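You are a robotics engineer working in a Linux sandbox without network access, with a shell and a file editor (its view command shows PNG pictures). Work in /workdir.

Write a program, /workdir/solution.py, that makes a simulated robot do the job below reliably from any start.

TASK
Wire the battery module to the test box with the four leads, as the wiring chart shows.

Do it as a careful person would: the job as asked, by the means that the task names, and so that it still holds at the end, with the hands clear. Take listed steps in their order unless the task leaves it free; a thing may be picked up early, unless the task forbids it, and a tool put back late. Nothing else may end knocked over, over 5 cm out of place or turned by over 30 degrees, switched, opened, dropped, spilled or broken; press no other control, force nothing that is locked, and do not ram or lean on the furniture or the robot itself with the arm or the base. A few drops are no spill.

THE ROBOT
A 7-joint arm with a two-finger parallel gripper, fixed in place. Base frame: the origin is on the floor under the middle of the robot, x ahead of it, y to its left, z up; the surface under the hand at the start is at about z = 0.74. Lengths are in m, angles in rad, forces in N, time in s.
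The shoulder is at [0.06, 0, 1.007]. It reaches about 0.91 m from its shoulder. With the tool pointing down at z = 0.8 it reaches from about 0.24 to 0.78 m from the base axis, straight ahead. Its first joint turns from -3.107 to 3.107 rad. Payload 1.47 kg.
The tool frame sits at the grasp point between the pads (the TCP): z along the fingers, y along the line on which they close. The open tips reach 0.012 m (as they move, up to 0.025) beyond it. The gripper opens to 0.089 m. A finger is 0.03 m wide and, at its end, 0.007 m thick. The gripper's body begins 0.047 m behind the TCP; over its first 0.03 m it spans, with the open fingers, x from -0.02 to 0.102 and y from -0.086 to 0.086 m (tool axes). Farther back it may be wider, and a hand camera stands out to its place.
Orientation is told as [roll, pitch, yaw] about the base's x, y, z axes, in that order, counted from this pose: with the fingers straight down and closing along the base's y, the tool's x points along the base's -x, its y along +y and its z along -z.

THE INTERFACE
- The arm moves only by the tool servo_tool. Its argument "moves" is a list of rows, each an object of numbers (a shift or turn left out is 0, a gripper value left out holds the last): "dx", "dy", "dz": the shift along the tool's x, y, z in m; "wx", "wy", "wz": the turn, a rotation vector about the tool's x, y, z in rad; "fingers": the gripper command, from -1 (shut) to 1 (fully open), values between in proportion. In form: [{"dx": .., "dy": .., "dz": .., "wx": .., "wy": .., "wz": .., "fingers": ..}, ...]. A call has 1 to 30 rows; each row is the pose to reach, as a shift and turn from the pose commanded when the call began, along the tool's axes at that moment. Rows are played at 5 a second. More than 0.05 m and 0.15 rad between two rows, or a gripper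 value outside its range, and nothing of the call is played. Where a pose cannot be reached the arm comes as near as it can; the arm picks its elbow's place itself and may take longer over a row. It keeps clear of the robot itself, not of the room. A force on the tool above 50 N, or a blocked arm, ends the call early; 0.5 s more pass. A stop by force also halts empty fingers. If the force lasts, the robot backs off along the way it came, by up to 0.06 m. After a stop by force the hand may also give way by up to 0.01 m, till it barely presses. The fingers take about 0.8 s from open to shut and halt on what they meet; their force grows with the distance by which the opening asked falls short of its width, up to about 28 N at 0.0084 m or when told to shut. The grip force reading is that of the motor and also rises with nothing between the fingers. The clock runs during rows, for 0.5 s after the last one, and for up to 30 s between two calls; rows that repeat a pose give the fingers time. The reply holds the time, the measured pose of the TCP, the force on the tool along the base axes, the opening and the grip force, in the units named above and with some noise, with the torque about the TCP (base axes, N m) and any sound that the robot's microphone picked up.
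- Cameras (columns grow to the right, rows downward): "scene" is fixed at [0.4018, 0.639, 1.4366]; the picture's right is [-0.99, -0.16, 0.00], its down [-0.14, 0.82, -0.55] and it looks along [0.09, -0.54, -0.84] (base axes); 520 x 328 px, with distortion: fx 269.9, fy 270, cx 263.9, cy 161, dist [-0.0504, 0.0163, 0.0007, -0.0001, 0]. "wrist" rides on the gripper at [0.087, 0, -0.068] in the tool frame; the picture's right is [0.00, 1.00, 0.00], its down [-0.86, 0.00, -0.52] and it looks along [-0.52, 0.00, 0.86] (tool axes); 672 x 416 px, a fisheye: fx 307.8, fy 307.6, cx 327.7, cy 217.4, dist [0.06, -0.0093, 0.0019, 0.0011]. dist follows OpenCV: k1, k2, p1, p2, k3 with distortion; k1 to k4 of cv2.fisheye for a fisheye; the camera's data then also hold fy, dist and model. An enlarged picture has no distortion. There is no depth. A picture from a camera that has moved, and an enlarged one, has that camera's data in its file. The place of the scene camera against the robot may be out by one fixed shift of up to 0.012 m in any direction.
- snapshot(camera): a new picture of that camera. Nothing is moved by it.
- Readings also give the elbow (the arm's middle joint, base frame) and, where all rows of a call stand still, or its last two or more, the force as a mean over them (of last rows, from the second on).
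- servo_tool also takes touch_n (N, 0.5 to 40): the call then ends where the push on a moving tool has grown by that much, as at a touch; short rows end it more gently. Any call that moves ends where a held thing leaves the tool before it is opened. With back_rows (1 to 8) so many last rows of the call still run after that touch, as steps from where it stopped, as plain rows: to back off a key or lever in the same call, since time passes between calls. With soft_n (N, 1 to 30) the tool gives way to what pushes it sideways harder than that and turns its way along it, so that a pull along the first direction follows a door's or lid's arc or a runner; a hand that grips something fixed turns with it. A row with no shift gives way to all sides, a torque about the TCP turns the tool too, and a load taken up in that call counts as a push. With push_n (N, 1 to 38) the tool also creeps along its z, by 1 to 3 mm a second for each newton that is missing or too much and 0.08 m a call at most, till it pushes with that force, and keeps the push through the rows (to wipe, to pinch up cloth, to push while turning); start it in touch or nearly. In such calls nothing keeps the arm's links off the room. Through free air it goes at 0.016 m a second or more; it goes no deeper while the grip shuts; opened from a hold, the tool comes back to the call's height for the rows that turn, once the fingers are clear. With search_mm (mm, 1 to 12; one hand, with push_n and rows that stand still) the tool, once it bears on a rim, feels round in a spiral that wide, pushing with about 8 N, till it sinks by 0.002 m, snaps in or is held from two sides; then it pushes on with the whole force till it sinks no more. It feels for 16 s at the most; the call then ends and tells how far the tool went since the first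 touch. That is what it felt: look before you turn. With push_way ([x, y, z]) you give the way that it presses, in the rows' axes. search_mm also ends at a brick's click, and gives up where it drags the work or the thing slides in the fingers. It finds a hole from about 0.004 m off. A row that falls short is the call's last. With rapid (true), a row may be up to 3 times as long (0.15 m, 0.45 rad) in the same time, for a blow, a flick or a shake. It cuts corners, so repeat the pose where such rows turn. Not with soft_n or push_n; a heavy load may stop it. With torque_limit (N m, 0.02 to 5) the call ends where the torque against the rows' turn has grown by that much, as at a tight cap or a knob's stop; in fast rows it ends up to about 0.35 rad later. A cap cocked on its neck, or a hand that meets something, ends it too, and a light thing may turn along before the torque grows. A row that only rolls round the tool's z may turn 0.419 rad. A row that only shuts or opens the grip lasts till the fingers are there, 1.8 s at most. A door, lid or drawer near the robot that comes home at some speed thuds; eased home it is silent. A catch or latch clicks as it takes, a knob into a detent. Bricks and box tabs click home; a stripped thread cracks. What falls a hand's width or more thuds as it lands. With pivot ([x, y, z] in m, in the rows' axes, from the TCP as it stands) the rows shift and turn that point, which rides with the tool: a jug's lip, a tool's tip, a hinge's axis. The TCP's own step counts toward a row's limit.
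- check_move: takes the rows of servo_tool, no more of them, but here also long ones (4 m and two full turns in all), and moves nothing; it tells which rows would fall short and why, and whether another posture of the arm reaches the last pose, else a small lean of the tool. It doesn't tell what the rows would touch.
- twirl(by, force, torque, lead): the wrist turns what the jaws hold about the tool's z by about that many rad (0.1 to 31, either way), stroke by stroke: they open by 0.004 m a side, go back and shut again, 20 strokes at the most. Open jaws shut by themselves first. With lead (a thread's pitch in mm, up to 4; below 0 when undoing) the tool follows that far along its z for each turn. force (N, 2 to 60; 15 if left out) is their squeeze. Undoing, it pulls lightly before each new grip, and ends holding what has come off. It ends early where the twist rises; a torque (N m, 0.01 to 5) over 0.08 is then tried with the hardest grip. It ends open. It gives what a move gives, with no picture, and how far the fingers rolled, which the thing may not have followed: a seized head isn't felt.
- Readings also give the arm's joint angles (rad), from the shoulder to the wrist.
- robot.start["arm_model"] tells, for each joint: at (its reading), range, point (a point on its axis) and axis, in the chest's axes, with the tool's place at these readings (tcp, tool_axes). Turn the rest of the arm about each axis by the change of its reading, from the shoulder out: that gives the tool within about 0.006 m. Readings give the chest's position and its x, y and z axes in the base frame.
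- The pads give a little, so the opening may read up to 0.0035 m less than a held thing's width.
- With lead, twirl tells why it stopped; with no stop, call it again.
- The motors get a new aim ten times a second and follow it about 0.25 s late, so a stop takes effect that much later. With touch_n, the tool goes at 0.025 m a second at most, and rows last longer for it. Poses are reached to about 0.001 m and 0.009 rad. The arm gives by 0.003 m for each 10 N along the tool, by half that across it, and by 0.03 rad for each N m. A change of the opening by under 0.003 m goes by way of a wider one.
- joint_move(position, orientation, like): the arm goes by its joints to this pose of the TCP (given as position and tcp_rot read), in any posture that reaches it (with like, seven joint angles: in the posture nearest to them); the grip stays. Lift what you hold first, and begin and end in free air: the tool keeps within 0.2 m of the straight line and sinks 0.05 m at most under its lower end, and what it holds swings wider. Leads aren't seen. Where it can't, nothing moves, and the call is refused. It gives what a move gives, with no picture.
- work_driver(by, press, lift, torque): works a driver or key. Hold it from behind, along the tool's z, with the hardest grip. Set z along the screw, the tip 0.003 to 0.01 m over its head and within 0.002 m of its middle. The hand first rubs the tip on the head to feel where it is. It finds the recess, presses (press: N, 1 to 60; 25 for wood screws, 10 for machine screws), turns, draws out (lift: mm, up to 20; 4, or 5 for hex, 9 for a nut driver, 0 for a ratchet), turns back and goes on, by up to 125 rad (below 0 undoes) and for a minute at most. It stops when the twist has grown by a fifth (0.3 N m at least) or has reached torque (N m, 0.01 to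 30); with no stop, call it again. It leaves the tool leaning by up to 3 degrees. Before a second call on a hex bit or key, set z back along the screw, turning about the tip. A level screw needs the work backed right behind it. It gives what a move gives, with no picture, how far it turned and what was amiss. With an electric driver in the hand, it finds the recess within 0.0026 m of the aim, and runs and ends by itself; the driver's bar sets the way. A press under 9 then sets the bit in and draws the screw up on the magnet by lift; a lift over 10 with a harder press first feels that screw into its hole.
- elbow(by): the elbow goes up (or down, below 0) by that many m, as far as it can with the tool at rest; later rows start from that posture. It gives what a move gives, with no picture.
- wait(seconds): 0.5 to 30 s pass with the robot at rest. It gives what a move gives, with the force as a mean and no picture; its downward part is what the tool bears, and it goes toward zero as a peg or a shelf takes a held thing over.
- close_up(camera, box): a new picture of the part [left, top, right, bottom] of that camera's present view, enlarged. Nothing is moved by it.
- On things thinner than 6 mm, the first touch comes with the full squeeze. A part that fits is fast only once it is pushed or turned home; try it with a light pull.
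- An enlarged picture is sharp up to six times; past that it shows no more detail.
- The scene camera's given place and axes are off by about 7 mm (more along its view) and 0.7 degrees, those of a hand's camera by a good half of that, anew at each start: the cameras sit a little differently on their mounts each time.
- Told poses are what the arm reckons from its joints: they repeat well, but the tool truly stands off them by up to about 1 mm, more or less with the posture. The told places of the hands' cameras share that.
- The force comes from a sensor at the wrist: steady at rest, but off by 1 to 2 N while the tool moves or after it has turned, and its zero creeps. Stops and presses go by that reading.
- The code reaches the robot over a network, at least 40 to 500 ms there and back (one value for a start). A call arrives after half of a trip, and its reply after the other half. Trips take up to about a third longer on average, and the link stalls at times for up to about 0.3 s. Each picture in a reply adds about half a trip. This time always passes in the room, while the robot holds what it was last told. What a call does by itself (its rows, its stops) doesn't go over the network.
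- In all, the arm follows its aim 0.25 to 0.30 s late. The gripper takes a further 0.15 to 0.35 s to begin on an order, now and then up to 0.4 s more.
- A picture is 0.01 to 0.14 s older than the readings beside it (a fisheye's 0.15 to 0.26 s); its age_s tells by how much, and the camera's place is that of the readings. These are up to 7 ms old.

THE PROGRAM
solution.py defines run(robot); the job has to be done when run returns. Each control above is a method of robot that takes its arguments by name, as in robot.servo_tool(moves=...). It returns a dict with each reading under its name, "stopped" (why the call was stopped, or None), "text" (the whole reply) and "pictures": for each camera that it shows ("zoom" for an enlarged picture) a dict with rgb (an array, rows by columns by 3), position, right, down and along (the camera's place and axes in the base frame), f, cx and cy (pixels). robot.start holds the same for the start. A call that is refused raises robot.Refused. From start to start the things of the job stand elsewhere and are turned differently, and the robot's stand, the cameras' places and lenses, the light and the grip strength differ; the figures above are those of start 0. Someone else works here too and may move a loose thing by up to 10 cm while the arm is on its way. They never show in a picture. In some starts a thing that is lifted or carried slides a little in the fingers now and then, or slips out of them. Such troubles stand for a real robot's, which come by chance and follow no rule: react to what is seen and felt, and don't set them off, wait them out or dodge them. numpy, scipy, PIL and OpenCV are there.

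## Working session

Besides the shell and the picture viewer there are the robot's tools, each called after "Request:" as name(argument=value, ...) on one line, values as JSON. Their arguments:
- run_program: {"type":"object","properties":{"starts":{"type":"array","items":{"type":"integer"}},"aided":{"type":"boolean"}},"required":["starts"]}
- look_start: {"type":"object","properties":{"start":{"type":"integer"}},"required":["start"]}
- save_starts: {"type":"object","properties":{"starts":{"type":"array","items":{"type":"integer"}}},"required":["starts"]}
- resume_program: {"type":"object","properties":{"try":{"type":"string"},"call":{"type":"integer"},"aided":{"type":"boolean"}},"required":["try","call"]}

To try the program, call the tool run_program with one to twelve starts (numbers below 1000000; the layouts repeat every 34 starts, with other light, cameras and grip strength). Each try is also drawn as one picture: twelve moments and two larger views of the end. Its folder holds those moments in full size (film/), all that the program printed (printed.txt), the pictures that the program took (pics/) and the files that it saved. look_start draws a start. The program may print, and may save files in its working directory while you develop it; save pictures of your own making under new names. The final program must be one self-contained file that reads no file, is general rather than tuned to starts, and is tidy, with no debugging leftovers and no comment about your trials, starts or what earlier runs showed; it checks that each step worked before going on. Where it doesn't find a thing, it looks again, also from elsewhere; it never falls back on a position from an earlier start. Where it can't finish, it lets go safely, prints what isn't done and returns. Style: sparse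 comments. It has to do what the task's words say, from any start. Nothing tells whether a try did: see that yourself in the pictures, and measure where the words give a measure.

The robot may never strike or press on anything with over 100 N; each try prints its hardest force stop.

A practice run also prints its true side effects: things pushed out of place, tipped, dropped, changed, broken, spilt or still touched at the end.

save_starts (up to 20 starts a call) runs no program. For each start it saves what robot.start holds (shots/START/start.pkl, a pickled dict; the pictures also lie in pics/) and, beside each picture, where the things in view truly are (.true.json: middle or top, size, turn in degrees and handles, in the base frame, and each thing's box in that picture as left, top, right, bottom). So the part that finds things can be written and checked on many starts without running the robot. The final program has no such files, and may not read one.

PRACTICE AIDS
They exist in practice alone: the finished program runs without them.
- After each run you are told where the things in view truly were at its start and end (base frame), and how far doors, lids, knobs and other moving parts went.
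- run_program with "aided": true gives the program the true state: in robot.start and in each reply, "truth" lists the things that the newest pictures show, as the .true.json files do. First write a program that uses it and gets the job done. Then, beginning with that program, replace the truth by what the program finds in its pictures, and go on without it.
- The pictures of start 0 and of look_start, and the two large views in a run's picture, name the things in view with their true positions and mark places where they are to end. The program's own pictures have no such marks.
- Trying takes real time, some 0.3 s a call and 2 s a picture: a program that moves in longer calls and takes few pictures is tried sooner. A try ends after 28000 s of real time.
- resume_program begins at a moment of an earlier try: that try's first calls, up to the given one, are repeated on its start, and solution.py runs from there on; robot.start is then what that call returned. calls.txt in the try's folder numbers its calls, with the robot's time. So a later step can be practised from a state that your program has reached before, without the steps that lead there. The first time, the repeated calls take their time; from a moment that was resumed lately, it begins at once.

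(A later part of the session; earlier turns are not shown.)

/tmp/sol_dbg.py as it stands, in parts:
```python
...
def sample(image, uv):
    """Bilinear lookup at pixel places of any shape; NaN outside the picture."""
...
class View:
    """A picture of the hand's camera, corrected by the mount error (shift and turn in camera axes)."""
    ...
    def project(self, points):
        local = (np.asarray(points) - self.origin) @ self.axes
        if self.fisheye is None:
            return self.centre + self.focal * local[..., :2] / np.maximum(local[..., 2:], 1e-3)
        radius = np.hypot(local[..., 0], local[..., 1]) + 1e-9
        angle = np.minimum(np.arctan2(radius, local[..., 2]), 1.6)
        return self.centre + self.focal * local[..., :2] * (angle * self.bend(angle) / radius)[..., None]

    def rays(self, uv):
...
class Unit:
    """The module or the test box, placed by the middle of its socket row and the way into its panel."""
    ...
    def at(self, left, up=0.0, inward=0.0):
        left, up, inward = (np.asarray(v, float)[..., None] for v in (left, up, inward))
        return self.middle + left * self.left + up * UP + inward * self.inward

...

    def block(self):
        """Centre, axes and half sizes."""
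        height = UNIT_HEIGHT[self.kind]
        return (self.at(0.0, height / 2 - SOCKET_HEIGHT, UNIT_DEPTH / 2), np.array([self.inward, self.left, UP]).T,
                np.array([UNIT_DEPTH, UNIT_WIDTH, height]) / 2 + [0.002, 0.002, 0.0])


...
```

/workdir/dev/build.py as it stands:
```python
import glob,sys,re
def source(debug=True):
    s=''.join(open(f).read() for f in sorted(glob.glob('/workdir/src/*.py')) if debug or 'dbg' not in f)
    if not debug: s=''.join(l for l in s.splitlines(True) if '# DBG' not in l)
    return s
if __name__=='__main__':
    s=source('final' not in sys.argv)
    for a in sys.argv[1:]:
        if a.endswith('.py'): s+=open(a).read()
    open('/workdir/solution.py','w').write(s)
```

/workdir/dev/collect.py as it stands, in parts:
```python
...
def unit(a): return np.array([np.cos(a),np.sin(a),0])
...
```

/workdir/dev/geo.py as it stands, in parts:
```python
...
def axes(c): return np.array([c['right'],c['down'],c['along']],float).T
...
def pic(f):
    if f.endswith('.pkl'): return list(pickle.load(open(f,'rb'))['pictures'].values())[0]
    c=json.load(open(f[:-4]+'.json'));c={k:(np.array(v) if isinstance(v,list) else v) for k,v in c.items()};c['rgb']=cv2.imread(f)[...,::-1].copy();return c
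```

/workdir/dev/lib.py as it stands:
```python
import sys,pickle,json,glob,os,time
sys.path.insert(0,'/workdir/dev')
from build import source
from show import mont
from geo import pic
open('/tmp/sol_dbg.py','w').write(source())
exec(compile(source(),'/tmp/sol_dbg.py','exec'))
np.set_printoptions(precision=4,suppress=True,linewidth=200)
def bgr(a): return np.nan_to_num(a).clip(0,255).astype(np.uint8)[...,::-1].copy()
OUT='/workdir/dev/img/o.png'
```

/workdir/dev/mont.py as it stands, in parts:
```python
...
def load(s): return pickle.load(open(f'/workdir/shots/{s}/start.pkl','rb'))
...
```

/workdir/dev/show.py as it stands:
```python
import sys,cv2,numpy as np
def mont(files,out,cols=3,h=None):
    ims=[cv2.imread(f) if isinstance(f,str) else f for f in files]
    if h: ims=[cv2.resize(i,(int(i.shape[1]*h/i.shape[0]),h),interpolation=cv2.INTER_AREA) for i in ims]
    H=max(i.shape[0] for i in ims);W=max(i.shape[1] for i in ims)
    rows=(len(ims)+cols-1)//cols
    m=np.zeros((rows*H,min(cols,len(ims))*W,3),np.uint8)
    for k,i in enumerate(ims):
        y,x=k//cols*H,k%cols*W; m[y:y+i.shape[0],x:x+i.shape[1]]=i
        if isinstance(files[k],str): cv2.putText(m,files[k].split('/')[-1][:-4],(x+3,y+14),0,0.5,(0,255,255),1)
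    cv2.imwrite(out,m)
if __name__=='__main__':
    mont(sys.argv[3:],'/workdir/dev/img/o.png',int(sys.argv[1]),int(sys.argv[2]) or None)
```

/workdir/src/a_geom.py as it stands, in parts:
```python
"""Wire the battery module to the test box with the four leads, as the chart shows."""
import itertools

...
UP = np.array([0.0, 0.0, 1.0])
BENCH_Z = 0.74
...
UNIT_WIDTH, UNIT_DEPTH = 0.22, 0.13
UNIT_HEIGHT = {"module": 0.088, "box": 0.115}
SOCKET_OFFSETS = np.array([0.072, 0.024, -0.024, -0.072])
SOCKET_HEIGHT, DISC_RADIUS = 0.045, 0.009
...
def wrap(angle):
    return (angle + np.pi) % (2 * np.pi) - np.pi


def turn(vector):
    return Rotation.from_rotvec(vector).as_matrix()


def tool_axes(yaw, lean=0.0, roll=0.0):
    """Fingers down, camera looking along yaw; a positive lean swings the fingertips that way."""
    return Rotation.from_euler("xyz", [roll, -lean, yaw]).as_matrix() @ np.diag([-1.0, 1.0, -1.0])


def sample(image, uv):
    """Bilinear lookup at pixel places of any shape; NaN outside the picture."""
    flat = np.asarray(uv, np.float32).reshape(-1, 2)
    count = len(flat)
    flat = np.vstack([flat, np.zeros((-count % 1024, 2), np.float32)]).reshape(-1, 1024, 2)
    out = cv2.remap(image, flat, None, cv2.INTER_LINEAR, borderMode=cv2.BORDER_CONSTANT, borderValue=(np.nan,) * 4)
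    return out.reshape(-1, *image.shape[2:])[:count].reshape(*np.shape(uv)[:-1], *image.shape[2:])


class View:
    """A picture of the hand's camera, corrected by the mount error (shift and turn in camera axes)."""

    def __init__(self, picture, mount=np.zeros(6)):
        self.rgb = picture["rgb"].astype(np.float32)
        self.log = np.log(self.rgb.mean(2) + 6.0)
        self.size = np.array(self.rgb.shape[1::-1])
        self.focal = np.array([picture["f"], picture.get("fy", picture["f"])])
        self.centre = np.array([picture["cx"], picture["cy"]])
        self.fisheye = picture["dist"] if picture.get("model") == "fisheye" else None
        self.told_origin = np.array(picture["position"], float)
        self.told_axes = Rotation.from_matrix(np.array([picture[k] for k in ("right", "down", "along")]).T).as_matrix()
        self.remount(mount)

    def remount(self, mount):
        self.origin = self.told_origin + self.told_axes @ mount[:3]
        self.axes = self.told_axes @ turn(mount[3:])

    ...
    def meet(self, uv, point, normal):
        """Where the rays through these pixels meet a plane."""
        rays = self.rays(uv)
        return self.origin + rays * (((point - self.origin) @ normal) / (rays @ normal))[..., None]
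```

View /workdir/dev/img/o.png

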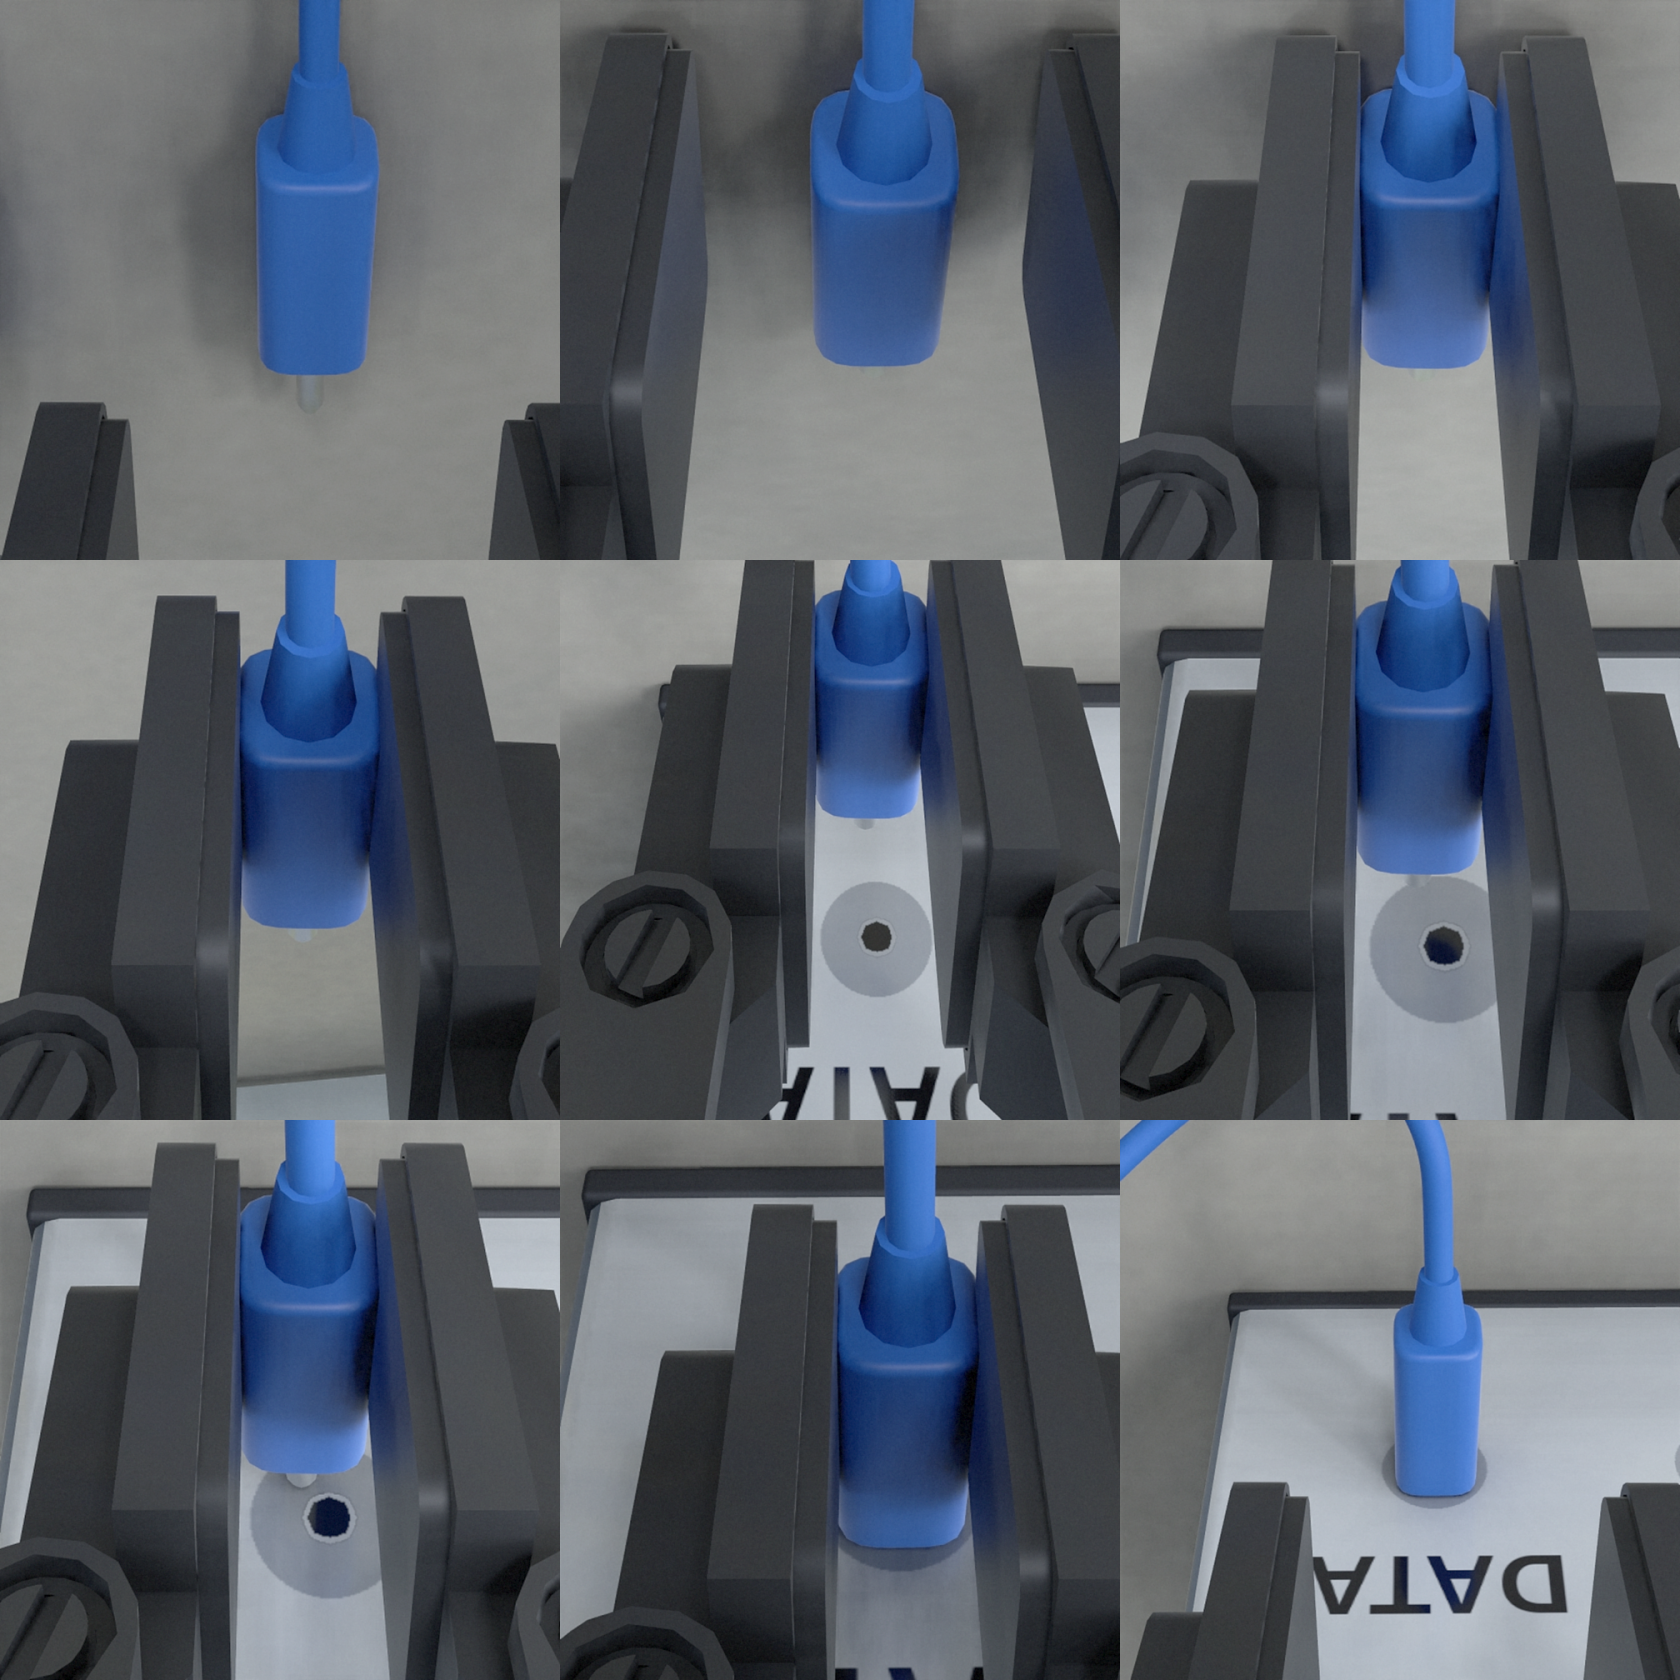

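```bash
cd /workdir && cat > dev/truth.py <<'E'
import json,glob,pickle,numpy as np
def truth(s):
    T={}
    for f in glob.glob(f'/workdir/shots/{s}/pics/*.true.json'):
        j=json.load(open(f));j=j if isinstance(j,list) else j.get('things',j)
        for t in j: T[(t['name'],tuple(t.get('centre',t.get('top',[]))))]=t
    for f in glob.glob(f'/workdir/runs/009_start{s}/truth.pkl'):
        for t in pickle.load(open(f,'rb')):
            if not any(k[0]==t['name'] and np.linalg.norm(np.subtract(k[1],t['centre']))<0.008 for k in T): T[(t['name'],tuple(t['centre']))]=t
    return list(T.values())
E
python3 - <<'E'
import sys;sys.path.insert(0,'/workdir/dev')
from truth import *
from collections import Counter
print(Counter(t['name'] for s in range(34) for t in truth(s)))
off=np.array([.072,.024,-.024,-.072])
for s in range(34):
    T=truth(s);U={}
    for t in T:
        if t['name'] in('test box','battery module'):
            y=np.radians(t['yaw']+90);n=np.array([np.cos(y),np.sin(y)]);l=np.array([-n[1],n[0]])
            U[t['name'][0]]=(np.array(t['centre'][:2])-0.065*n+off[:,None]*l,n)
    d=[]
    if len(U)==2: d=[round(float(np.linalg.norm(U['b'][0][i]-0.04*U['b'][1]-U['t'][0][j]+0.04*U['t'][1])),2) for i,j in((1,0),(3,1),(0,2),(2,3))]
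    print(s,''.join(sorted(t['name'][:3][0 if t['name'][:3]!='bla' else 2] for t in T if 'plug' in t['name'])),d,end=' | ')
E
```

```text
Counter({'red test plug': 68, 'blue test plug': 68, 'yellow test plug': 61, 'black test plug': 58, 'red test lead': 34, 'black test lead': 34, 'yellow test lead': 34, 'blue test lead': 34, 'test box': 27, 'battery module': 21, 'notepad': 1})
0 aabbrryy [] | 1 aabbrryy [0.21, 0.15, 0.34, 0.29] | 2 aabbrryy [0.21, 0.15, 0.31, 0.25] | 3 abbrryy [] | 4 aabbrryy [] | 5 abbrryy [0.18, 0.13, 0.32, 0.27] | 6 bbrryy [] | 7 aabbrryy [0.21, 0.16, 0.35, 0.3] | 8 aabbrryy [0.19, 0.13, 0.31, 0.26] | 9 aabbrry [0.24, 0.19, 0.38, 0.33] | 10 aabbrryy [] | 11 abbrryy [] | 12 bbrryy [] | 13 aabbrry [] | 14 aabbrryy [0.22, 0.17, 0.36, 0.31] | 15 abbrryy [0.2, 0.14, 0.32, 0.26] | 16 aabbrryy [0.21, 0.15, 0.32, 0.27] | 17 aabbrryy [] | 18 aabbrry [] | 19 aabbrryy [] | 20 aabbrry [0.19, 0.14, 0.33, 0.28] | 21 aabbrryy [0.18, 0.17, 0.32, 0.29] | 22 aabbrryy [0.19, 0.15, 0.33, 0.29] | 23 aabbrryy [] | 24 aabbrryy [0.21, 0.16, 0.35, 0.3] | 25 aabbrryy [] | 26 aabbrry [0.19, 0.14, 0.32, 0.28] | 27 abbrryy [] | 28 abbrryy [0.18, 0.13, 0.32, 0.28] | 29 aabbrryy [0.17, 0.1, 0.28, 0.23] | 30 aabbrryy [0.21, 0.16, 0.35, 0.3] | 31 aabbrryy [] | 32 aabbrr [0.23, 0.18, 0.38, 0.33] | 33 aabbrryy [0.19, 0.13, 0.31, 0.26] | 
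```

```bash
cd /workdir && python3 - <<'E'
exec(open('/workdir/dev/lib.py').read())
cal=pickle.load(open('dev/cal9.pkl','rb'))
def blobs(v,col):
    r,g,b=v.rgb.transpose(2,0,1)+5
    m={'b':(b>1.8*r)&(b>60),'y':(r>1.6*b)&(g>1.6*b)&(g>70)}[col].astype(np.uint8)
    m=cv2.morphologyEx(m,cv2.MORPH_OPEN,np.ones((7,7),np.uint8) if v.rear else np.ones((6,6),np.uint8))
    n,l,st,c=cv2.connectedComponentsWithStats(m)
    return [c[i] for i in range(1,n) if st[i,4]<1200]
for s in (21,1,22,24):
    D=f'/workdir/runs/009_start{s}/'
    a=View(pic(D+'chart.pkl'),cal[s][0]);b=View(pic(D+'rear.pkl'),cal[s][0]);a.rear=0;b.rear=1
    for col in 'by':
        for p in blobs(a,col):
            for q in blobs(b,col):
                d1,d2=a.rays(p),b.rays(q)
                t=np.linalg.lstsq(np.c_[d1,-d2],b.origin-a.origin,rcond=None)[0]
                P,Q=a.origin+t[0]*d1,b.origin+t[1]*d2
                if np.linalg.norm(P-Q)<0.004 and P[2]>0.8: print(s,col,(P+Q)/2,round(np.linalg.norm(P-Q),4))
    print(b.origin,{k:(u[0],round(u[1],2)) for k,u in cal[s][1].items()})
E
```

```text
21 b [ 0.8984 -0.0836  0.8714] 0.0009
21 b [0.8986 0.0852 0.8713] 0.0013
21 y [ 0.9227 -0.0837  0.9162] 0.0001
21 y [0.9222 0.0848 0.9172] 0.0012
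[ 0.7688 -0.0191  1.1677] {'module': (array([0.6556, 0.1121, 0.7853]), np.float64(0.52)), 'box': (array([ 0.6141, -0.1411,  0.7852]), np.float64(-0.04))}
1 b [ 0.7472 -0.0163  0.873 ] 0.0014
1 b [ 0.7467 -0.1836  0.8726] 0.0007
1 y [ 0.7708 -0.0164  0.918 ] 0.0019
1 y [ 0.7707 -0.1837  0.9177] 0.0008
[ 0.6236 -0.0785  1.1621] {'module': (array([0.486 , 0.0471, 0.7851]), np.float64(0.03)), 'box': (array([ 0.5292, -0.2064,  0.7853]), np.float64(-0.26))}
22 y [ 0.731  -0.3363  0.8964] 0.0014
22 y [ 0.8675 -0.0669  0.9194] 0.0039
[ 0.7493 -0.1497  1.1581] {'module': (array([ 0.6414, -0.0195,  0.7866]), np.float64(0.25)), 'box': (array([ 0.6039, -0.2732,  0.7848]), np.float64(-0.31))}
24 b [ 0.8948 -0.1313  0.8747] 0.0019
24 b [0.8954 0.0357 0.8738] 0.0029
24 y [ 0.9183 -0.1312  0.9199] 0.0018
24 y [0.9137 0.0348 0.9207] 0.0026
[ 0.756  -0.0173  1.159 ] {'module': (array([0.6348, 0.1113, 0.7854]), np.float64(0.06)), 'box': (array([ 0.6218, -0.1566,  0.7853]), np.float64(-0.26))}
```

```bash
cd /workdir && python3 - <<'E'
exec(open('/workdir/dev/lib.py').read())
cal=pickle.load(open('dev/cal9.pkl','rb'));ims=[]
for s,c in ((21,[0.8985,0.0008,0.872]),(1,[0.747,-0.1,0.8725])):
    D=f'/workdir/runs/009_start{s}/'
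    a=View(pic(D+'chart.pkl'),cal[s][0]);b=View(pic(D+'rear.pkl'),cal[s][0])
    u,w=np.meshgrid(np.arange(0.25,-0.25,-0.001),np.arange(0.3,-0.1,-0.001))
    P=np.array(c)+u[...,None]*[0,1,0]+w[...,None]*np.array([0.469,0,0.883])
    im=bgr(sample(a.rgb,a.project(P)));ims.append(im)
    x,y=np.meshgrid(np.arange(1.1,0.2,-0.002),np.arange(0.75,-0.75,-0.002),indexing='ij')
    P=np.stack([x,y,x*0+0.74],-1)
    for n in ('rear','s1'):
        v=View(pic(D+n+'.pkl'),cal[s][0]);im=bgr(sample(v.rgb,v.project(P)))
        for k in range(0,450,50): im[k,::6]=(0,0,255)
        for k in range(25,750,50): im[::6,k]=(0,0,255)
        ims.append(im)
mont(ims,OUT,3)
E
```

```text
(no output)
```

View /workdir/dev/img/o.png

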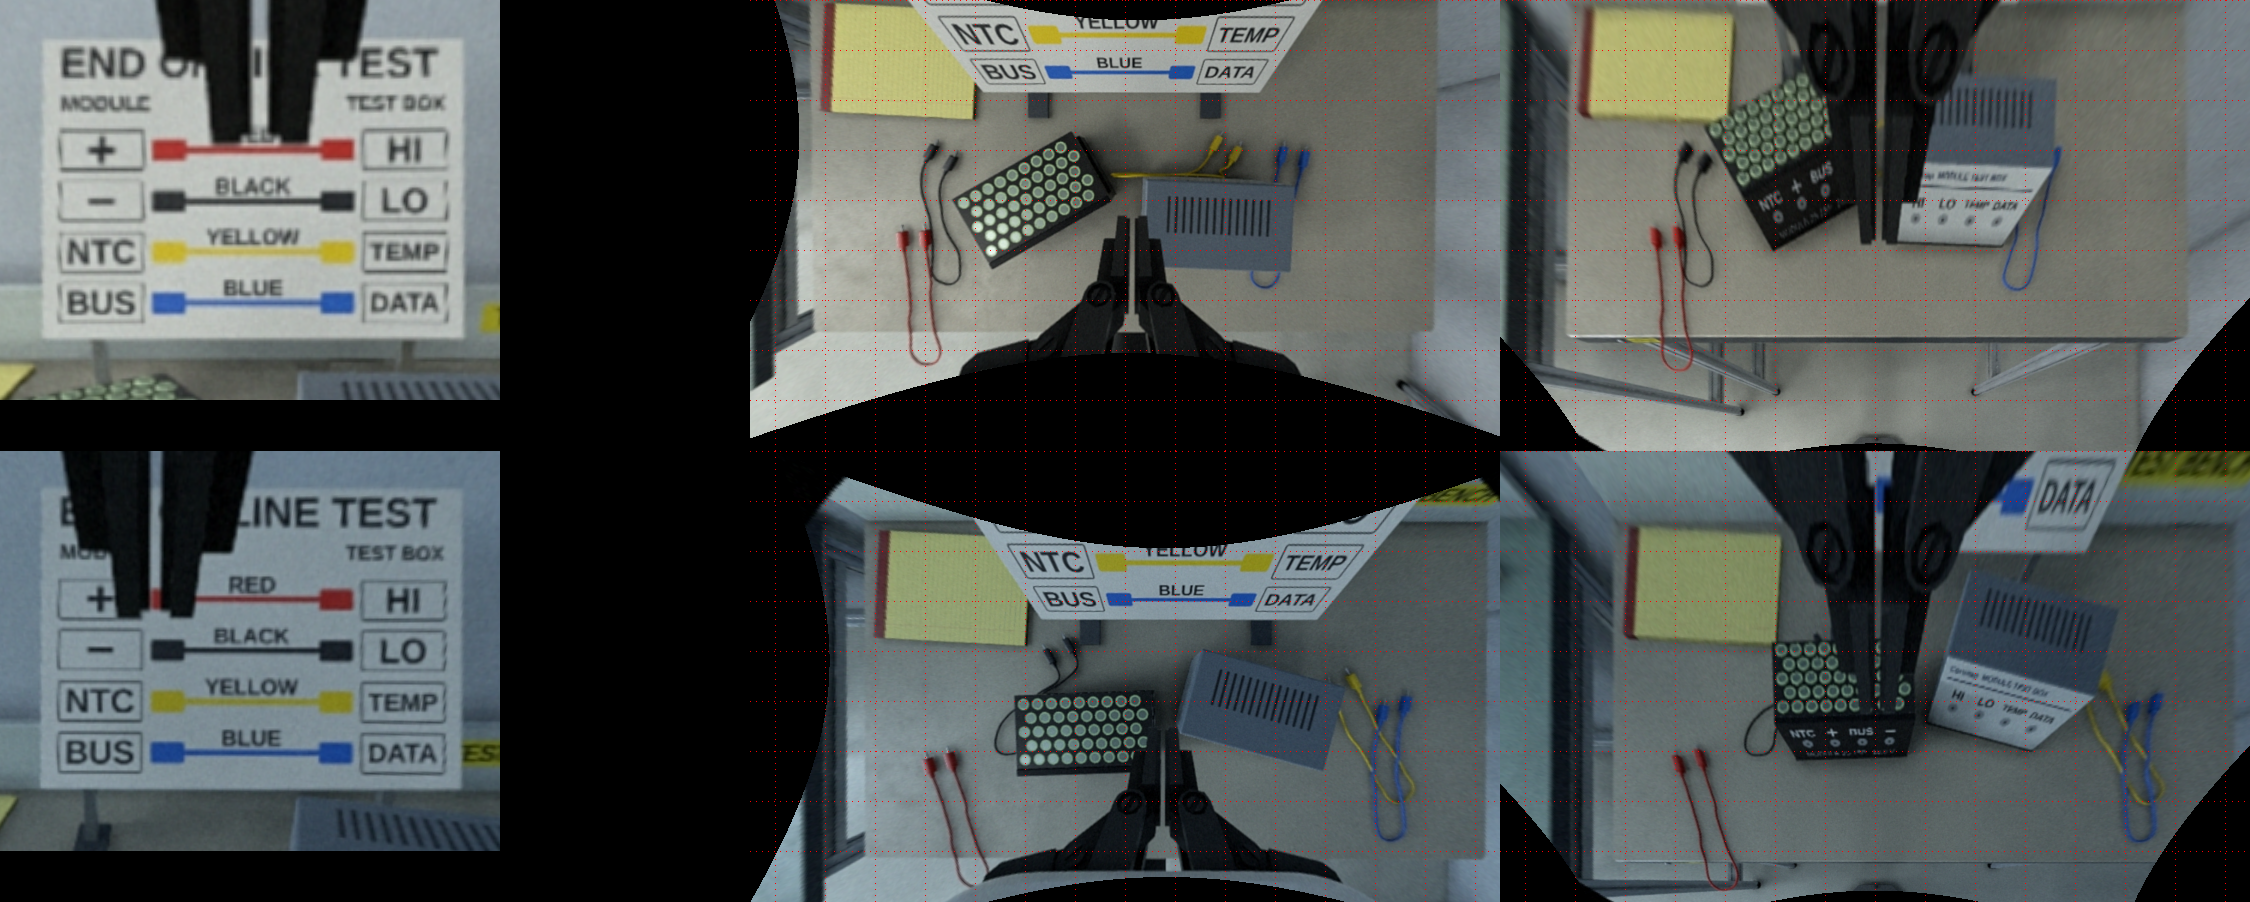

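```bash
cd /workdir && python3 - <<'E'
exec(open('/workdir/dev/lib.py').read())
cal=pickle.load(open('dev/cal9.pkl','rb'));ims=[]
for s in (21,1):
    D=f'/workdir/runs/009_start{s}/'
    for kind in('module','box'):
        u=Unit(kind,*cal[s][1][kind])
        v=View(pic(D+f'{kind[:3]}1z.pkl'),cal[s][0])
        l,w=np.meshgrid(np.arange(0.12,-0.12,-0.0004),np.arange(0.08,-0.05,-0.0004))
        im=bgr(255*(sample(v.rgb,v.project(u.at(l,w)))/255)**0.6)
        im[::25,::5]=(0,0,255)
        ims.append(im)
mont(ims,OUT,2)
E
```

```text
(no output)
```

View /workdir/dev/img/o.png

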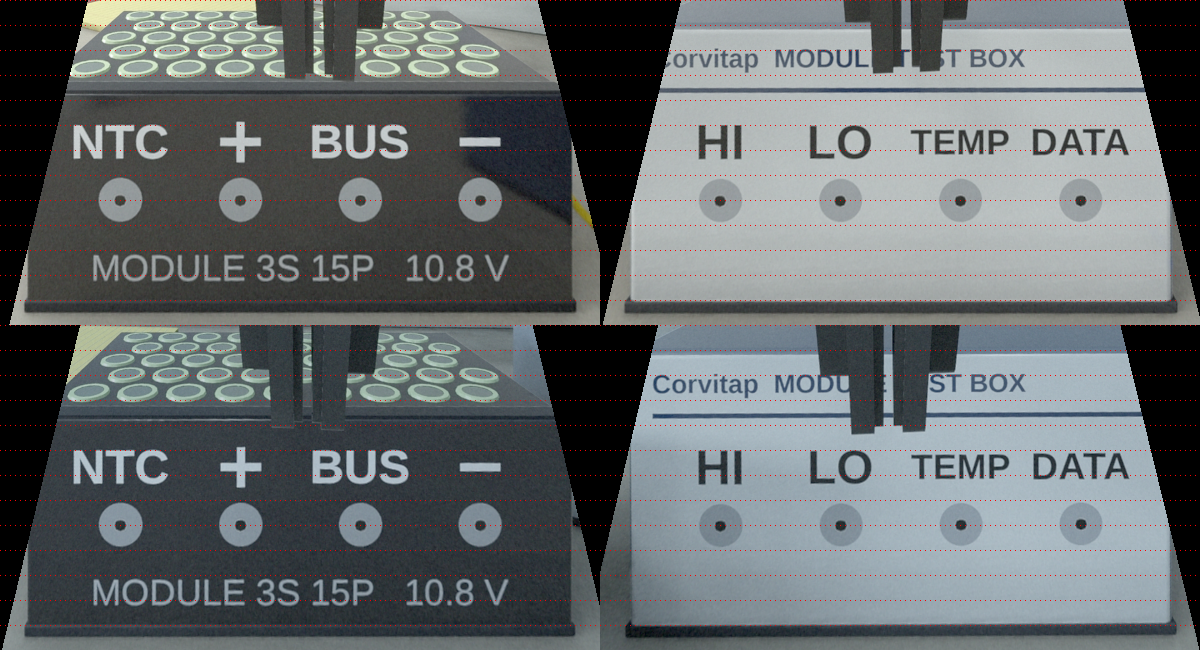

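```bash
cd /workdir && df -h . | tail -1; ls runs/009_start21/pics | head -8; head -12 runs/009_start21/calls.txt
python3 - <<'E'
import re
s=open('src/a_geom.py').read()
s=s.replace('''    """Fingers down, camera looking along yaw; a positive lean swings the fingertips that way."""
    return Rotation.from_euler("xyz", [roll, -lean, yaw]).as_matrix() @ np.diag([-1.0, 1.0, -1.0])
''','''    """Fingers down, camera looking along yaw; a positive lean swings the fingertips that way."""
    return Rotation.from_euler("ZXY", [yaw, roll, -lean]).as_matrix() @ np.diag([-1.0, 1.0, -1.0])


def lattice(*ranges):
    return np.stack(np.meshgrid(*ranges, indexing="ij"), -1)


class Block:
    """A box in space."""

    def __init__(self, centre, axes, half):
        self.centre, self.axes, self.half = np.array(centre, float), np.array(axes, float), np.array(half, float)

    def gap(self, points):
        """Distance of points from the surface, below zero inside."""
        beyond = np.abs((points - self.centre) @ self.axes) - self.half
        return np.linalg.norm(np.maximum(beyond, 0), axis=-1) + np.minimum(beyond.max(-1), 0)

    def skin(self, spacing):
        cells = lattice(*(np.linspace(-1, 1, int(2 * h / spacing) + 2) for h in self.half)).reshape(-1, 3)
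        return self.centre + (cells[np.abs(cells).max(1) == 1] * self.half) @ self.axes.T

    def carried(self, position, axes, grow=0.0):
        return Block(position + axes @ self.centre, axes @ self.axes, self.half + grow)


def clearance(points, blocks):
    return min((block.gap(points).min() for block in blocks), default=1.0)
''')
s=s.replace('''        self.remount(mount)

    def remount''','''        self.free = np.ones(self.log.shape, np.float32)
        self.remount(mount)

    def remount''')
s=s.replace('''        return self.origin + rays * (((point - self.origin) @ normal) / (rays @ normal))[..., None]
''','''        return self.origin + rays * (((point - self.origin) @ normal) / (rays @ normal))[..., None]

    def cover(self, blocks):
        """Leave out the parts of the picture that these blocks take up."""
        for block in blocks:
            points = block.skin(0.02)
            points = points[(points - self.origin) @ self.axes[:, 2] > 0.005]
            if len(points) > 2:
                cv2.fillConvexPoly(self.free, cv2.convexHull(self.project(points).round().astype(np.int32)), 0.0)

    def shows(self, points):
        return sample(self.free, self.project(points)) > 0.99
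''')
i=s.index('    def block(self):')
s=s[:i]+'''    def block(self):
        height = UNIT_HEIGHT[self.kind]
        return Block(self.at(0.0, height / 2 - SOCKET_HEIGHT, UNIT_DEPTH / 2), turn(self.yaw * UP),
                     np.array([UNIT_DEPTH, UNIT_WIDTH, height]) / 2 + 0.001)
'''
open('src/a_geom.py','w').write(s)
E
cat > src/c_chart.py <<'E'


class Chart:
    """The wiring chart on its stand, placed by the middle of its lowest row. The stand is part of the bench."""

    SLOPE = 0.49
    ROWS = 0.051 * np.arange(4)
    BAR_END, WORD = 0.084, 0.152

    def __init__(self, x, y, yaw):
        self.origin, self.level = np.array([x, y, BENCH_Z + 0.1325]), turn(yaw * UP)
        self.axes = self.level @ turn([0.0, self.SLOPE, 0.0])

    def at(self, left, up):
        return self.origin + np.stack(np.broadcast_arrays(0.0, left, up), -1) @ self.axes.T

    def on_bench(self, ahead, left, height=0.0):
        return self.origin * [1, 1, 0] + np.stack(np.broadcast_arrays(ahead, left, BENCH_Z + height), -1) @ self.level.T

    def bench_margin(self, points):
        """How far points lie inside the bench top's edges."""
        local = (points - self.on_bench(-0.13, 0.0)) @ self.level
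        return np.min([0.337, 0.62] - np.abs(local[..., :2]), axis=-1)

    def blocks(self):
        feet = [Block(self.on_bench(0.04, y, 0.006), self.level, [0.078, 0.023, 0.008]) for y in (-0.17, 0.17)]
        posts = [Block(self.on_bench(0.04, y, 0.09), self.level, [0.03, 0.012, 0.09]) for y in (-0.17, 0.17)]
        return [Block(self.at(0.0, 0.112) + 0.006 * self.axes[:, 0], self.axes, [0.01, 0.213, 0.152])] + feet + posts


def find_chart(view):
    """The chart's place from its four drawn leads, each darker than the paper around it, or None."""
    ink = cv2.GaussianBlur(np.log(view.rgb.min(2) + 6.0), (0, 0), 0.7)
    ink[view.free == 0] = np.nan
    marks = [(0, 0), (0.01, 0.005), (-0.01, -0.005), (0.01, -0.005), (-0.01, 0.005)]
    paper = [(0, 0.017), (0, -0.017), (0.021, 0), (-0.024, -0.011), (-0.06, -0.011)]
    model = Chart(0.0, 0.0, 0.0)
    points = np.array([[model.at(side * (Chart.BAR_END + left), row + up) for left, up in marks + paper]
                       for row in Chart.ROWS for side in (1, -1)])
    best, score = np.array([0.85, 0.0, 0.0]), 0.0
    for span, step in (([0.3, 0.35, 0.0], [0.008, 0.006, 1.0]), ([0.016, 0.008, 0.15], [0.002, 0.002, 0.025])):
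        tries = best + lattice(*(np.arange(-a, a + 1e-6, b) for a, b in zip(span, step))).reshape(-1, 3)
        placed = np.einsum("tij,mpj->tmpi", turn(tries[:, 2:] * UP), points) + (tries * [1, 1, 0])[:, None, None]
        shade = sample(ink, view.project(placed))
        bright, dark = shade[..., len(marks):], shade[..., :len(marks)]
        contrast = np.nan_to_num(bright.mean(-1) - dark.mean(-1) - bright.std(-1) - dark.std(-1))
        scores = np.clip(contrast, -0.5, 1.5).mean(1)
        best, score = tries[np.argmax(scores)], scores.max()
    note("chart", best, score)  # DBG
    return Chart(*best) if score > 0.5 else None


def word_shape(patch):
    """The lettering in a patch, cut to its ink and brought to one size, with its slimness."""
    grey = patch.mean(2)
    if np.isnan(grey).any():
        return None
    ink = np.abs(grey - np.median(np.r_[grey[0], grey[-1], grey[:, 0], grey[:, -1]]))
    ink = np.minimum(ink / np.percentile(ink, 98), 1.0)
    pieces, _ = ndimage.label(ink > 0.55)
    rim = np.r_[0, pieces[0], pieces[-1], pieces[:, 0], pieces[:, -1]]
    rows, cols = np.nonzero(~np.isin(pieces, rim) & (np.bincount(pieces.ravel())[pieces] > 30))
    if not len(rows):
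        return None
    cut = ink[rows.min():rows.max() + 1, cols.min():cols.max() + 1]
    shape = cv2.GaussianBlur(cv2.resize(cut, (48, 16), interpolation=cv2.INTER_AREA), (0, 0), 0.8)
    return shape, np.log(cut.shape[1] / cut.shape[0])


def panel_words(view, unit):
    grid = lattice(np.linspace(0.035, 0.011, 60), np.linspace(0.023, -0.023, 115))
    return [word_shape(sample(view.rgb, view.project(unit.at(left + grid[..., 1], grid[..., 0])))) for left in SOCKET_OFFSETS]


def read_chart(view, chart, labels):
    """For each lead's colour and each unit, the socket whose label matches the chart's word; None if unclear."""
    def patch(left, up, wide, high):
        grid = lattice(np.arange(high, -high, -0.0006), np.arange(wide, -wide, -0.0006))
        return sample(view.rgb, view.project(chart.at(left + grid[..., 1], up + grid[..., 0])))

    def best_order(costs, lead):
        orders = sorted(itertools.permutations(range(4)), key=lambda order: costs[range(4), order].sum())
        first, second = (costs[range(4), order].sum() for order in orders[:2])
        note("order", orders[0], first, second)  # DBG
        return orders[0] if second - first > lead else None

    drawn = np.array([patch(Chart.BAR_END, row, 0.008, 0.004).mean((0, 1)) / patch(0.04, row - 0.014, 0.01, 0.004).mean((0, 1))
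                      for row in Chart.ROWS])
    rows = best_order(-np.array([tint(150 * drawn, colour) for colour in COLOURS]), 0.5)
    wiring = {}
    for kind, side in (("module", 1), ("box", -1)):
        words = [word_shape(patch(side * Chart.WORD, row, 0.043, 0.019)) for row in Chart.ROWS]
        if rows is None or any(word is None for word in words):
            return None
        order = best_order(np.array([[np.abs(a[0] - b[0]).mean() + 0.3 * abs(a[1] - b[1]) for b in labels[kind]]
                                     for a in words]), 0.12)
        if order is None:
            return None
        wiring.update({(colour, kind): order[row] for colour, row in zip(COLOURS, rows)})
    return wiring
E
cat > src/d_plugs.py <<'E'


COLOURS = ("black", "red", "blue", "yellow")
BODY = np.array([0.015, 0.0065, 0.0065])
PIN_TIP = 0.029


def tint(rgb, colour):
    """Grows by about one from the bench's grey to the given colour."""
    red, green, blue = np.moveaxis(np.log(rgb + 10.0), -1, 0)
    if colour == "black":
        return 4.8 - np.maximum(np.maximum(red, green), blue)
    return {"red": red - np.maximum(green, blue), "blue": blue - red, "yellow": np.minimum(red, green) - blue}[colour]


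class Plug:
    """A plug by the middle of its body; its x axis runs out along the pin."""

    ARC = np.repeat(np.arange(4), 4) * np.pi / 2
    SECTION = (0.0037 * np.sqrt(2) * np.c_[np.cos(ARC + np.pi / 4), np.sin(ARC + np.pi / 4)]
               + 0.0028 * np.c_[np.cos(ARC + np.arange(16) % 4 * np.pi / 6), np.sin(ARC + np.arange(16) % 4 * np.pi / 6)])
    CIRCLE = np.c_[np.cos(np.arange(16) * np.pi / 8), np.sin(np.arange(16) * np.pi / 8)]
    SHELL = np.r_[np.c_[np.full(16, BODY[0]), SECTION], np.c_[np.full(16, -BODY[0]), SECTION]]
    SLEEVE = np.r_[np.c_[np.full(16, -BODY[0]), 0.0042 * CIRCLE], np.c_[np.full(16, -0.025), 0.0028 * CIRCLE]]

    def __init__(self, colour, centre, axes, quality=0.0):
        self.colour, self.centre, self.axes, self.quality = colour, np.array(centre, float), axes, quality

    @property
    def yaw(self):
        return np.arctan2(self.axes[1, 0], self.axes[0, 0])

    def place(self, local):
        return self.centre + np.asarray(local) @ self.axes.T

    def shifted(self, change):
        return Plug(self.colour, self.place(change[:3]), self.axes @ turn(change[3:]))

    def carried(self, position, axes):
        return Plug(self.colour, position + axes @ self.centre, axes @ self.axes, self.quality)

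    def block(self):
        return Block(self.centre, self.axes, BODY)

    def outline(self, view):
        """Points of the silhouette in the plug's frame, and their outward directions in the picture."""
        pieces = []
        for corners in (self.SHELL, self.SLEEVE):
            flat = view.project(self.place(corners)).astype(np.float32)
            pieces.append((corners, flat, cv2.convexHull(flat, returnPoints=False)[:, 0]))
        points, normals = [], []
        for (corners, flat, hull), (_, other, other_hull) in (pieces, pieces[::-1]):
            for a, b in zip(hull, np.roll(hull, -1)):
                if corners is self.SLEEVE and min(a, b) >= 16:
                    continue
                way = flat[b] - flat[a]
                count = int(np.linalg.norm(corners[b] - corners[a]) / 0.0015) + 1
                for share in (np.arange(count) + 0.5) / count:
                    if cv2.pointPolygonTest(other[other_hull], (flat[a] + share * way).tolist(), False) < 0:
                        points.append(corners[a] + share * (corners[b] - corners[a]))
                        normals.append(np.array([way[1], -way[0]]) / (np.linalg.norm(way) + 1e-9))
        return np.array(points), np.array(normals)


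def fit_plug(view, guess, spread, reach=0.003):
    """Lay the plug's silhouette on the picture's edges; spread says how far each shift and turn may stray."""
    pixel = np.linalg.norm(guess.centre - view.origin) / view.focal[0]
    stride = max(0.4, 0.00008 / pixel)
    image = cv2.GaussianBlur(tint(view.rgb, guess.colour), (0, 0), max(0.6, 0.00012 / pixel))
    change, grain = np.zeros(6), max(0.00025, 0.5 * pixel)
    for window in (reach, reach / 2, 0.001, 0.0007):
        points, normals = guess.shifted(change).outline(view)
        flat = view.project(guess.shifted(change).place(points))
        steps = stride * np.arange(-round(max(window / pixel, 1.5) / stride) - 3, round(max(window / pixel, 1.5) / stride) + 4)
        profile = sample(image, flat[:, None] + normals[:, None] * steps[:, None])
        fall, steps = np.nan_to_num(profile[:, :-6] - profile[:, 6:]), steps[3:-3]
        peak = np.argmax(np.minimum(fall, 0.6) * np.exp(-0.5 * (steps / steps[-1]) ** 2) + 0.1 * fall, axis=1)
        strength = fall[np.arange(len(fall)), peak]
        weight = np.maximum(fall - 0.6 * strength[:, None], 0) * (np.abs(np.arange(len(steps)) - peak[:, None]) < 6) + 1e-9
        edges = flat + normals * ((weight * steps).sum(1) / weight.sum(1))[:, None]
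        open_to_view = sample(view.free, flat) > 0.99
        seen = open_to_view & (strength > 0.15)
        if seen.sum() < 8:
            return guess.shifted(change)

        def misses(values):
            return ((view.project(guess.shifted(values).place(points[seen])) - edges[seen]) * normals[seen]).sum(1) * pixel

        def misfit(values):
            errors = misses(values) / max(grain, window / 4)
            return np.r_[np.sign(errors) * np.sqrt(np.log1p(errors ** 2)), values / spread]

        change = least_squares(misfit, change, x_scale=spread, max_nfev=8).x
    plug = guess.shifted(change)
    plug.quality = (np.abs(misses(change)) < 1.6 * grain).sum() / max(open_to_view.sum(), 20)
    return plug


class Overhead:
    """A picture laid flat on the bench at 1 mm a cell, as a map of each lead's colour."""

    CELL = 0.001
    LIMITS = {"black": (0.45, 0.85), "red": (0.2, 0.6), "blue": (0.35, 0.75), "yellow": (0.4, 0.9)}

    def __init__(self, view, chart):
        self.view, height = view, BENCH_Z + 0.004
        coarse = chart.on_bench(*np.moveaxis(lattice(np.arange(-0.48, 0.06, 0.01), np.arange(-0.64, 0.64, 0.01)), -1, 0))
        near = np.linalg.norm(coarse - view.origin, axis=-1) < 1.6 * (view.origin[2] - BENCH_Z)
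        shown = np.vstack([coarse[view.shows(coarse) & near], view.meet(view.size / 2, height * UP, UP)])
        self.corner = shown.min(0)[:2] - 0.01
        ranges = (np.arange(a, b, self.CELL) for a, b in zip(self.corner, shown.max(0)[:2] + 0.01))
        self.points = lattice(*ranges, [height])[:, :, 0]
        flat = view.project(self.points)
        smooth = cv2.GaussianBlur(view.rgb, (0, 0), 0.3 * self.CELL * view.focal[0] / (view.origin[2] - BENCH_Z))
        rgb = sample(smooth, flat)
        self.known = (sample(view.free, flat) > 0.99) & (chart.bench_margin(self.points) > 0.003)
        grey = np.median(rgb[self.known], axis=0) if self.known.any() else np.ones(3)
        rgb = np.where(self.known[..., None], rgb / grey, 1.0).astype(np.float32)
        level = ndimage.percentile_filter(rgb[::6, ::6].max(2), 65, size=9)
        rgb *= 110.0 / cv2.resize(np.maximum(level, 0.6), rgb.shape[1::-1])[..., None]
        self.maps = {colour: np.clip((tint(rgb, colour) - low) / (high - low), 0, 1).astype(np.float32)
                     for colour, (low, high) in self.LIMITS.items()}
        self.maps["black"] *= 1 - np.max([self.maps[colour] for colour in COLOURS[1:]], axis=0)

    def read(self, image, points):
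        return np.nan_to_num(sample(image, ((points[..., :2] - self.corner) / self.CELL)[..., ::-1]))

    def cables(self, points, colours=COLOURS):
        return np.max([self.read(self.maps[colour], points) for colour in colours], axis=0)

    def plugs(self):
        """Bodies of a lead's colour with a cable at one end and none at the other."""
        parts = [(lattice([-12, -6, 0, 6, 12], [-4, 0, 4]), 2.0), (lattice([-19, -23, -28, -33], [0]), 0.8),
                 (lattice([-10, 0, 10], [-11, 11]), -0.7), (lattice([20, 23], [-5, 0, 5]), -0.9),
                 (lattice([-22, -27], [-8, 8]), -0.6)]
        offsets = np.vstack([cells.reshape(-1, 2) for cells, _ in parts]) * 0.001
        weights = np.concatenate([np.full(cells.size // 2, 2 * weight / cells.size) for cells, weight in parts])
        yaws = np.arange(40) * np.pi / 20
        turned = np.einsum("yij,pj->ypi", turn(yaws[:, None] * UP)[:, :2, :2], offsets)
        found = []
        for colour, image in self.maps.items():
            depth = cv2.distanceTransform((image > 0.5).astype(np.uint8), cv2.DIST_L2, 3)[::2, ::2]
            centres = self.points[::2, ::2][(depth > 4) & (depth < 16)][:2500]
            if not len(centres):
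                continue
            scores = self.read(image, centres[:, None, None, :2] + turned) @ weights
            for _ in range(5):
                k, y = np.unravel_index(np.argmax(scores), scores.shape)
                if scores[k, y] < 1.55:
                    break
                guess = Plug(colour, [*centres[k, :2], BENCH_Z + BODY[2]], turn(yaws[y] * UP))
                plug = fit_plug(self.view, guess, np.array([0.004, 0.004, 0.001, 0.05, 0.04, 0.2]))
                plug.score = scores[k, y]  # DBG
                scores[guess.block().gap(centres) < 0.004] = 0.0
                if plug.quality > 0.5 and all(other.block().gap(plug.centre) > 0.003 for other in found):
                    found.append(plug)
        return found
E
cat > src/a0_dbg.py <<'E'
E
rm src/a0_dbg.py
cat > src/z_dbg.py <<'E'


def note(*items):
    def show(v):
        if isinstance(v, (float, np.floating)):
            return f"{v:.4g}"
        if isinstance(v, np.ndarray):
            return "[" + " ".join(f"{x:.4f}".rstrip("0") for x in v.ravel()) + "]"
        return str(v)
    line = " ".join(show(v) for v in items)
    if LOG[0] is None:
        print(line)
    else:
        LOG[0].write(line + "\n"); LOG[0].flush()


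LOG = [None]
E
cat > src/e_hand.py <<'E'


FINGERTIP = 0.025
CAMERA = np.array([0.087, 0.0, -0.068])


def span(x, y, z):
    low, high = np.array([x, y, z]).T
    return Block((low + high) / 2, np.eye(3), np.abs(high - low) / 2)


def finger_blocks(opening):
    """Fingers and their links in the tool frame, the two tips first."""
    pieces = ((0.015, 0.007, (0.012, FINGERTIP)), (0.015, 0.014, (-0.018, 0.012)),
              (0.016, 0.03, (-0.032, -0.014)), (0.02, 0.048, (-0.06, -0.032)))
    return [span((-half, half), (side * opening / 2, side * (opening / 2 + thick)), z)
            for half, thick, z in pieces for side in (1, -1)]


@functools.cache
def hand_points(opening):
    """Points all over the gripper, its camera and the wrist, in the tool frame."""
    body = [span((-0.028, 0.028), (-0.054, 0.054), (-0.085, -0.047)), span((-0.04, 0.04), (-0.054, 0.054), (-0.16, -0.085)),
            span((-0.06, -0.03), (-0.03, 0.03), (-0.12, -0.078)), span((0.03, 0.106), (-0.018, 0.018), (-0.105, -0.056)),
            span((-0.05, 0.05), (-0.05, 0.05), (-0.3, -0.16))]
    return np.vstack([block.skin(0.012) for block in finger_blocks(opening)] + [block.skin(0.02) for block in body])
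E
sed -i 's/^import itertools/import functools\nimport itertools/' src/a_geom.py
cat > dev/t_plugs.py <<'E'
exec(open('/workdir/dev/lib.py').read())
from truth import truth
cal=pickle.load(open('/workdir/dev/cal9.pkl','rb'));ims=[]
def drawplug(im,o,p,k=1):
    c=p.place(np.array([[15,6.5,0],[15,-6.5,0],[-15,-6.5,0],[-15,6.5,0],[15,6.5,0],[15,0,0],[29,0,0]])*.001)
    cv2.polylines(im,[(((c[:,:2]-o.corner)/o.CELL)[:,::-1]*k).round().astype(np.int32)],False,(0,255,0),1)
for s in (21,1,22,24):
    D=f'/workdir/runs/009_start{s}/'
    U=[Unit(k,*v) for k,v in cal[s][1].items()]
    def view(n):
        v=View(pic(D+n+'.pkl'),cal[s][0]);p,R,q,w=pickle.load(open(D+n+'_pose.pkl','rb'))
        v.cover([b.carried(p,R,0.002) for b in finger_blocks(w)]);return v
    t=time.time();ch=find_chart(view('chart'));print('t',time.time()-t)
    T=[t for t in truth(s) if 'plug' in t['name']]
    for n in ('modB','boxB','rear'):
        v=view(n);v.cover([b.carried(np.zeros(3),np.eye(3),0.003) for b in [u.block() for u in U]+ch.blocks()])
        t=time.time();o=Overhead(v,ch);t1=time.time();P=o.plugs();t2=time.time()
        out=[]
        for p in P:
            tt=min(T,key=lambda t:np.linalg.norm(p.centre-t['centre']))
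            e=(p.place([0.002,0,0])-tt['centre'])*1000
            out.append(f"{p.colour[:3]} s{p.score:.1f} q{p.quality:.2f} e{e[0]:.0f},{e[1]:.0f},{e[2]:.0f} {np.degrees(wrap(p.yaw-np.radians(tt['yaw']+90))):.0f}d")
        print(s,n,f'{t1-t:.1f} {t2-t1:.1f}',' | '.join(out))
        im=bgr(sample(v.rgb,v.project(o.points)))//2;im[~o.known]//=3
        for c,col in zip(COLOURS,((255,255,255),(0,0,255),(255,80,0),(0,255,255))): im=np.maximum(im,(o.maps[c][...,None]*col).astype(np.uint8))
        for p in P: drawplug(im,o,p)
        ims.append(im[::-1,::-1])
mont(ims[:6],OUT,3,420)
E
python3 dev/t_plugs.py
```

```text
/dev/vda        252G  1.8G   80G   3% /
000_scene.json
000_scene.png
000_wrist.json
000_wrist.png
002_wrist.json
002_wrist.png
005_wrist.json
005_wrist.png
1 2.7 s servo_tool
2 2.8 s snapshot
3 5.1 s servo_tool
4 5.2 s snapshot
5 6.6 s servo_tool
6 6.8 s snapshot
7 16.5 s close_up
8 21.5 s close_up
9 26.7 s servo_tool
10 29.0 s servo_tool
11 29.2 s snapshot
12 29.4 s close_upTraceback (most recent call last):
  File "<stdin>", line 55, in <module>
ValueError: substring not found
Traceback (most recent call last):
  File "/workdir/dev/t_plugs.py", line 13, in <module>
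    t=time.time();ch=find_chart(view('chart'));print('t',time.time()-t)
                                ~~~~^^^^^^^^^
  File "/workdir/dev/t_plugs.py", line 12, in view
    v.cover([b.carried(p,R,0.002) for b in finger_blocks(w)]);return v
    ^^^^^^^
AttributeError: 'View' object has no attribute 'cover'
```

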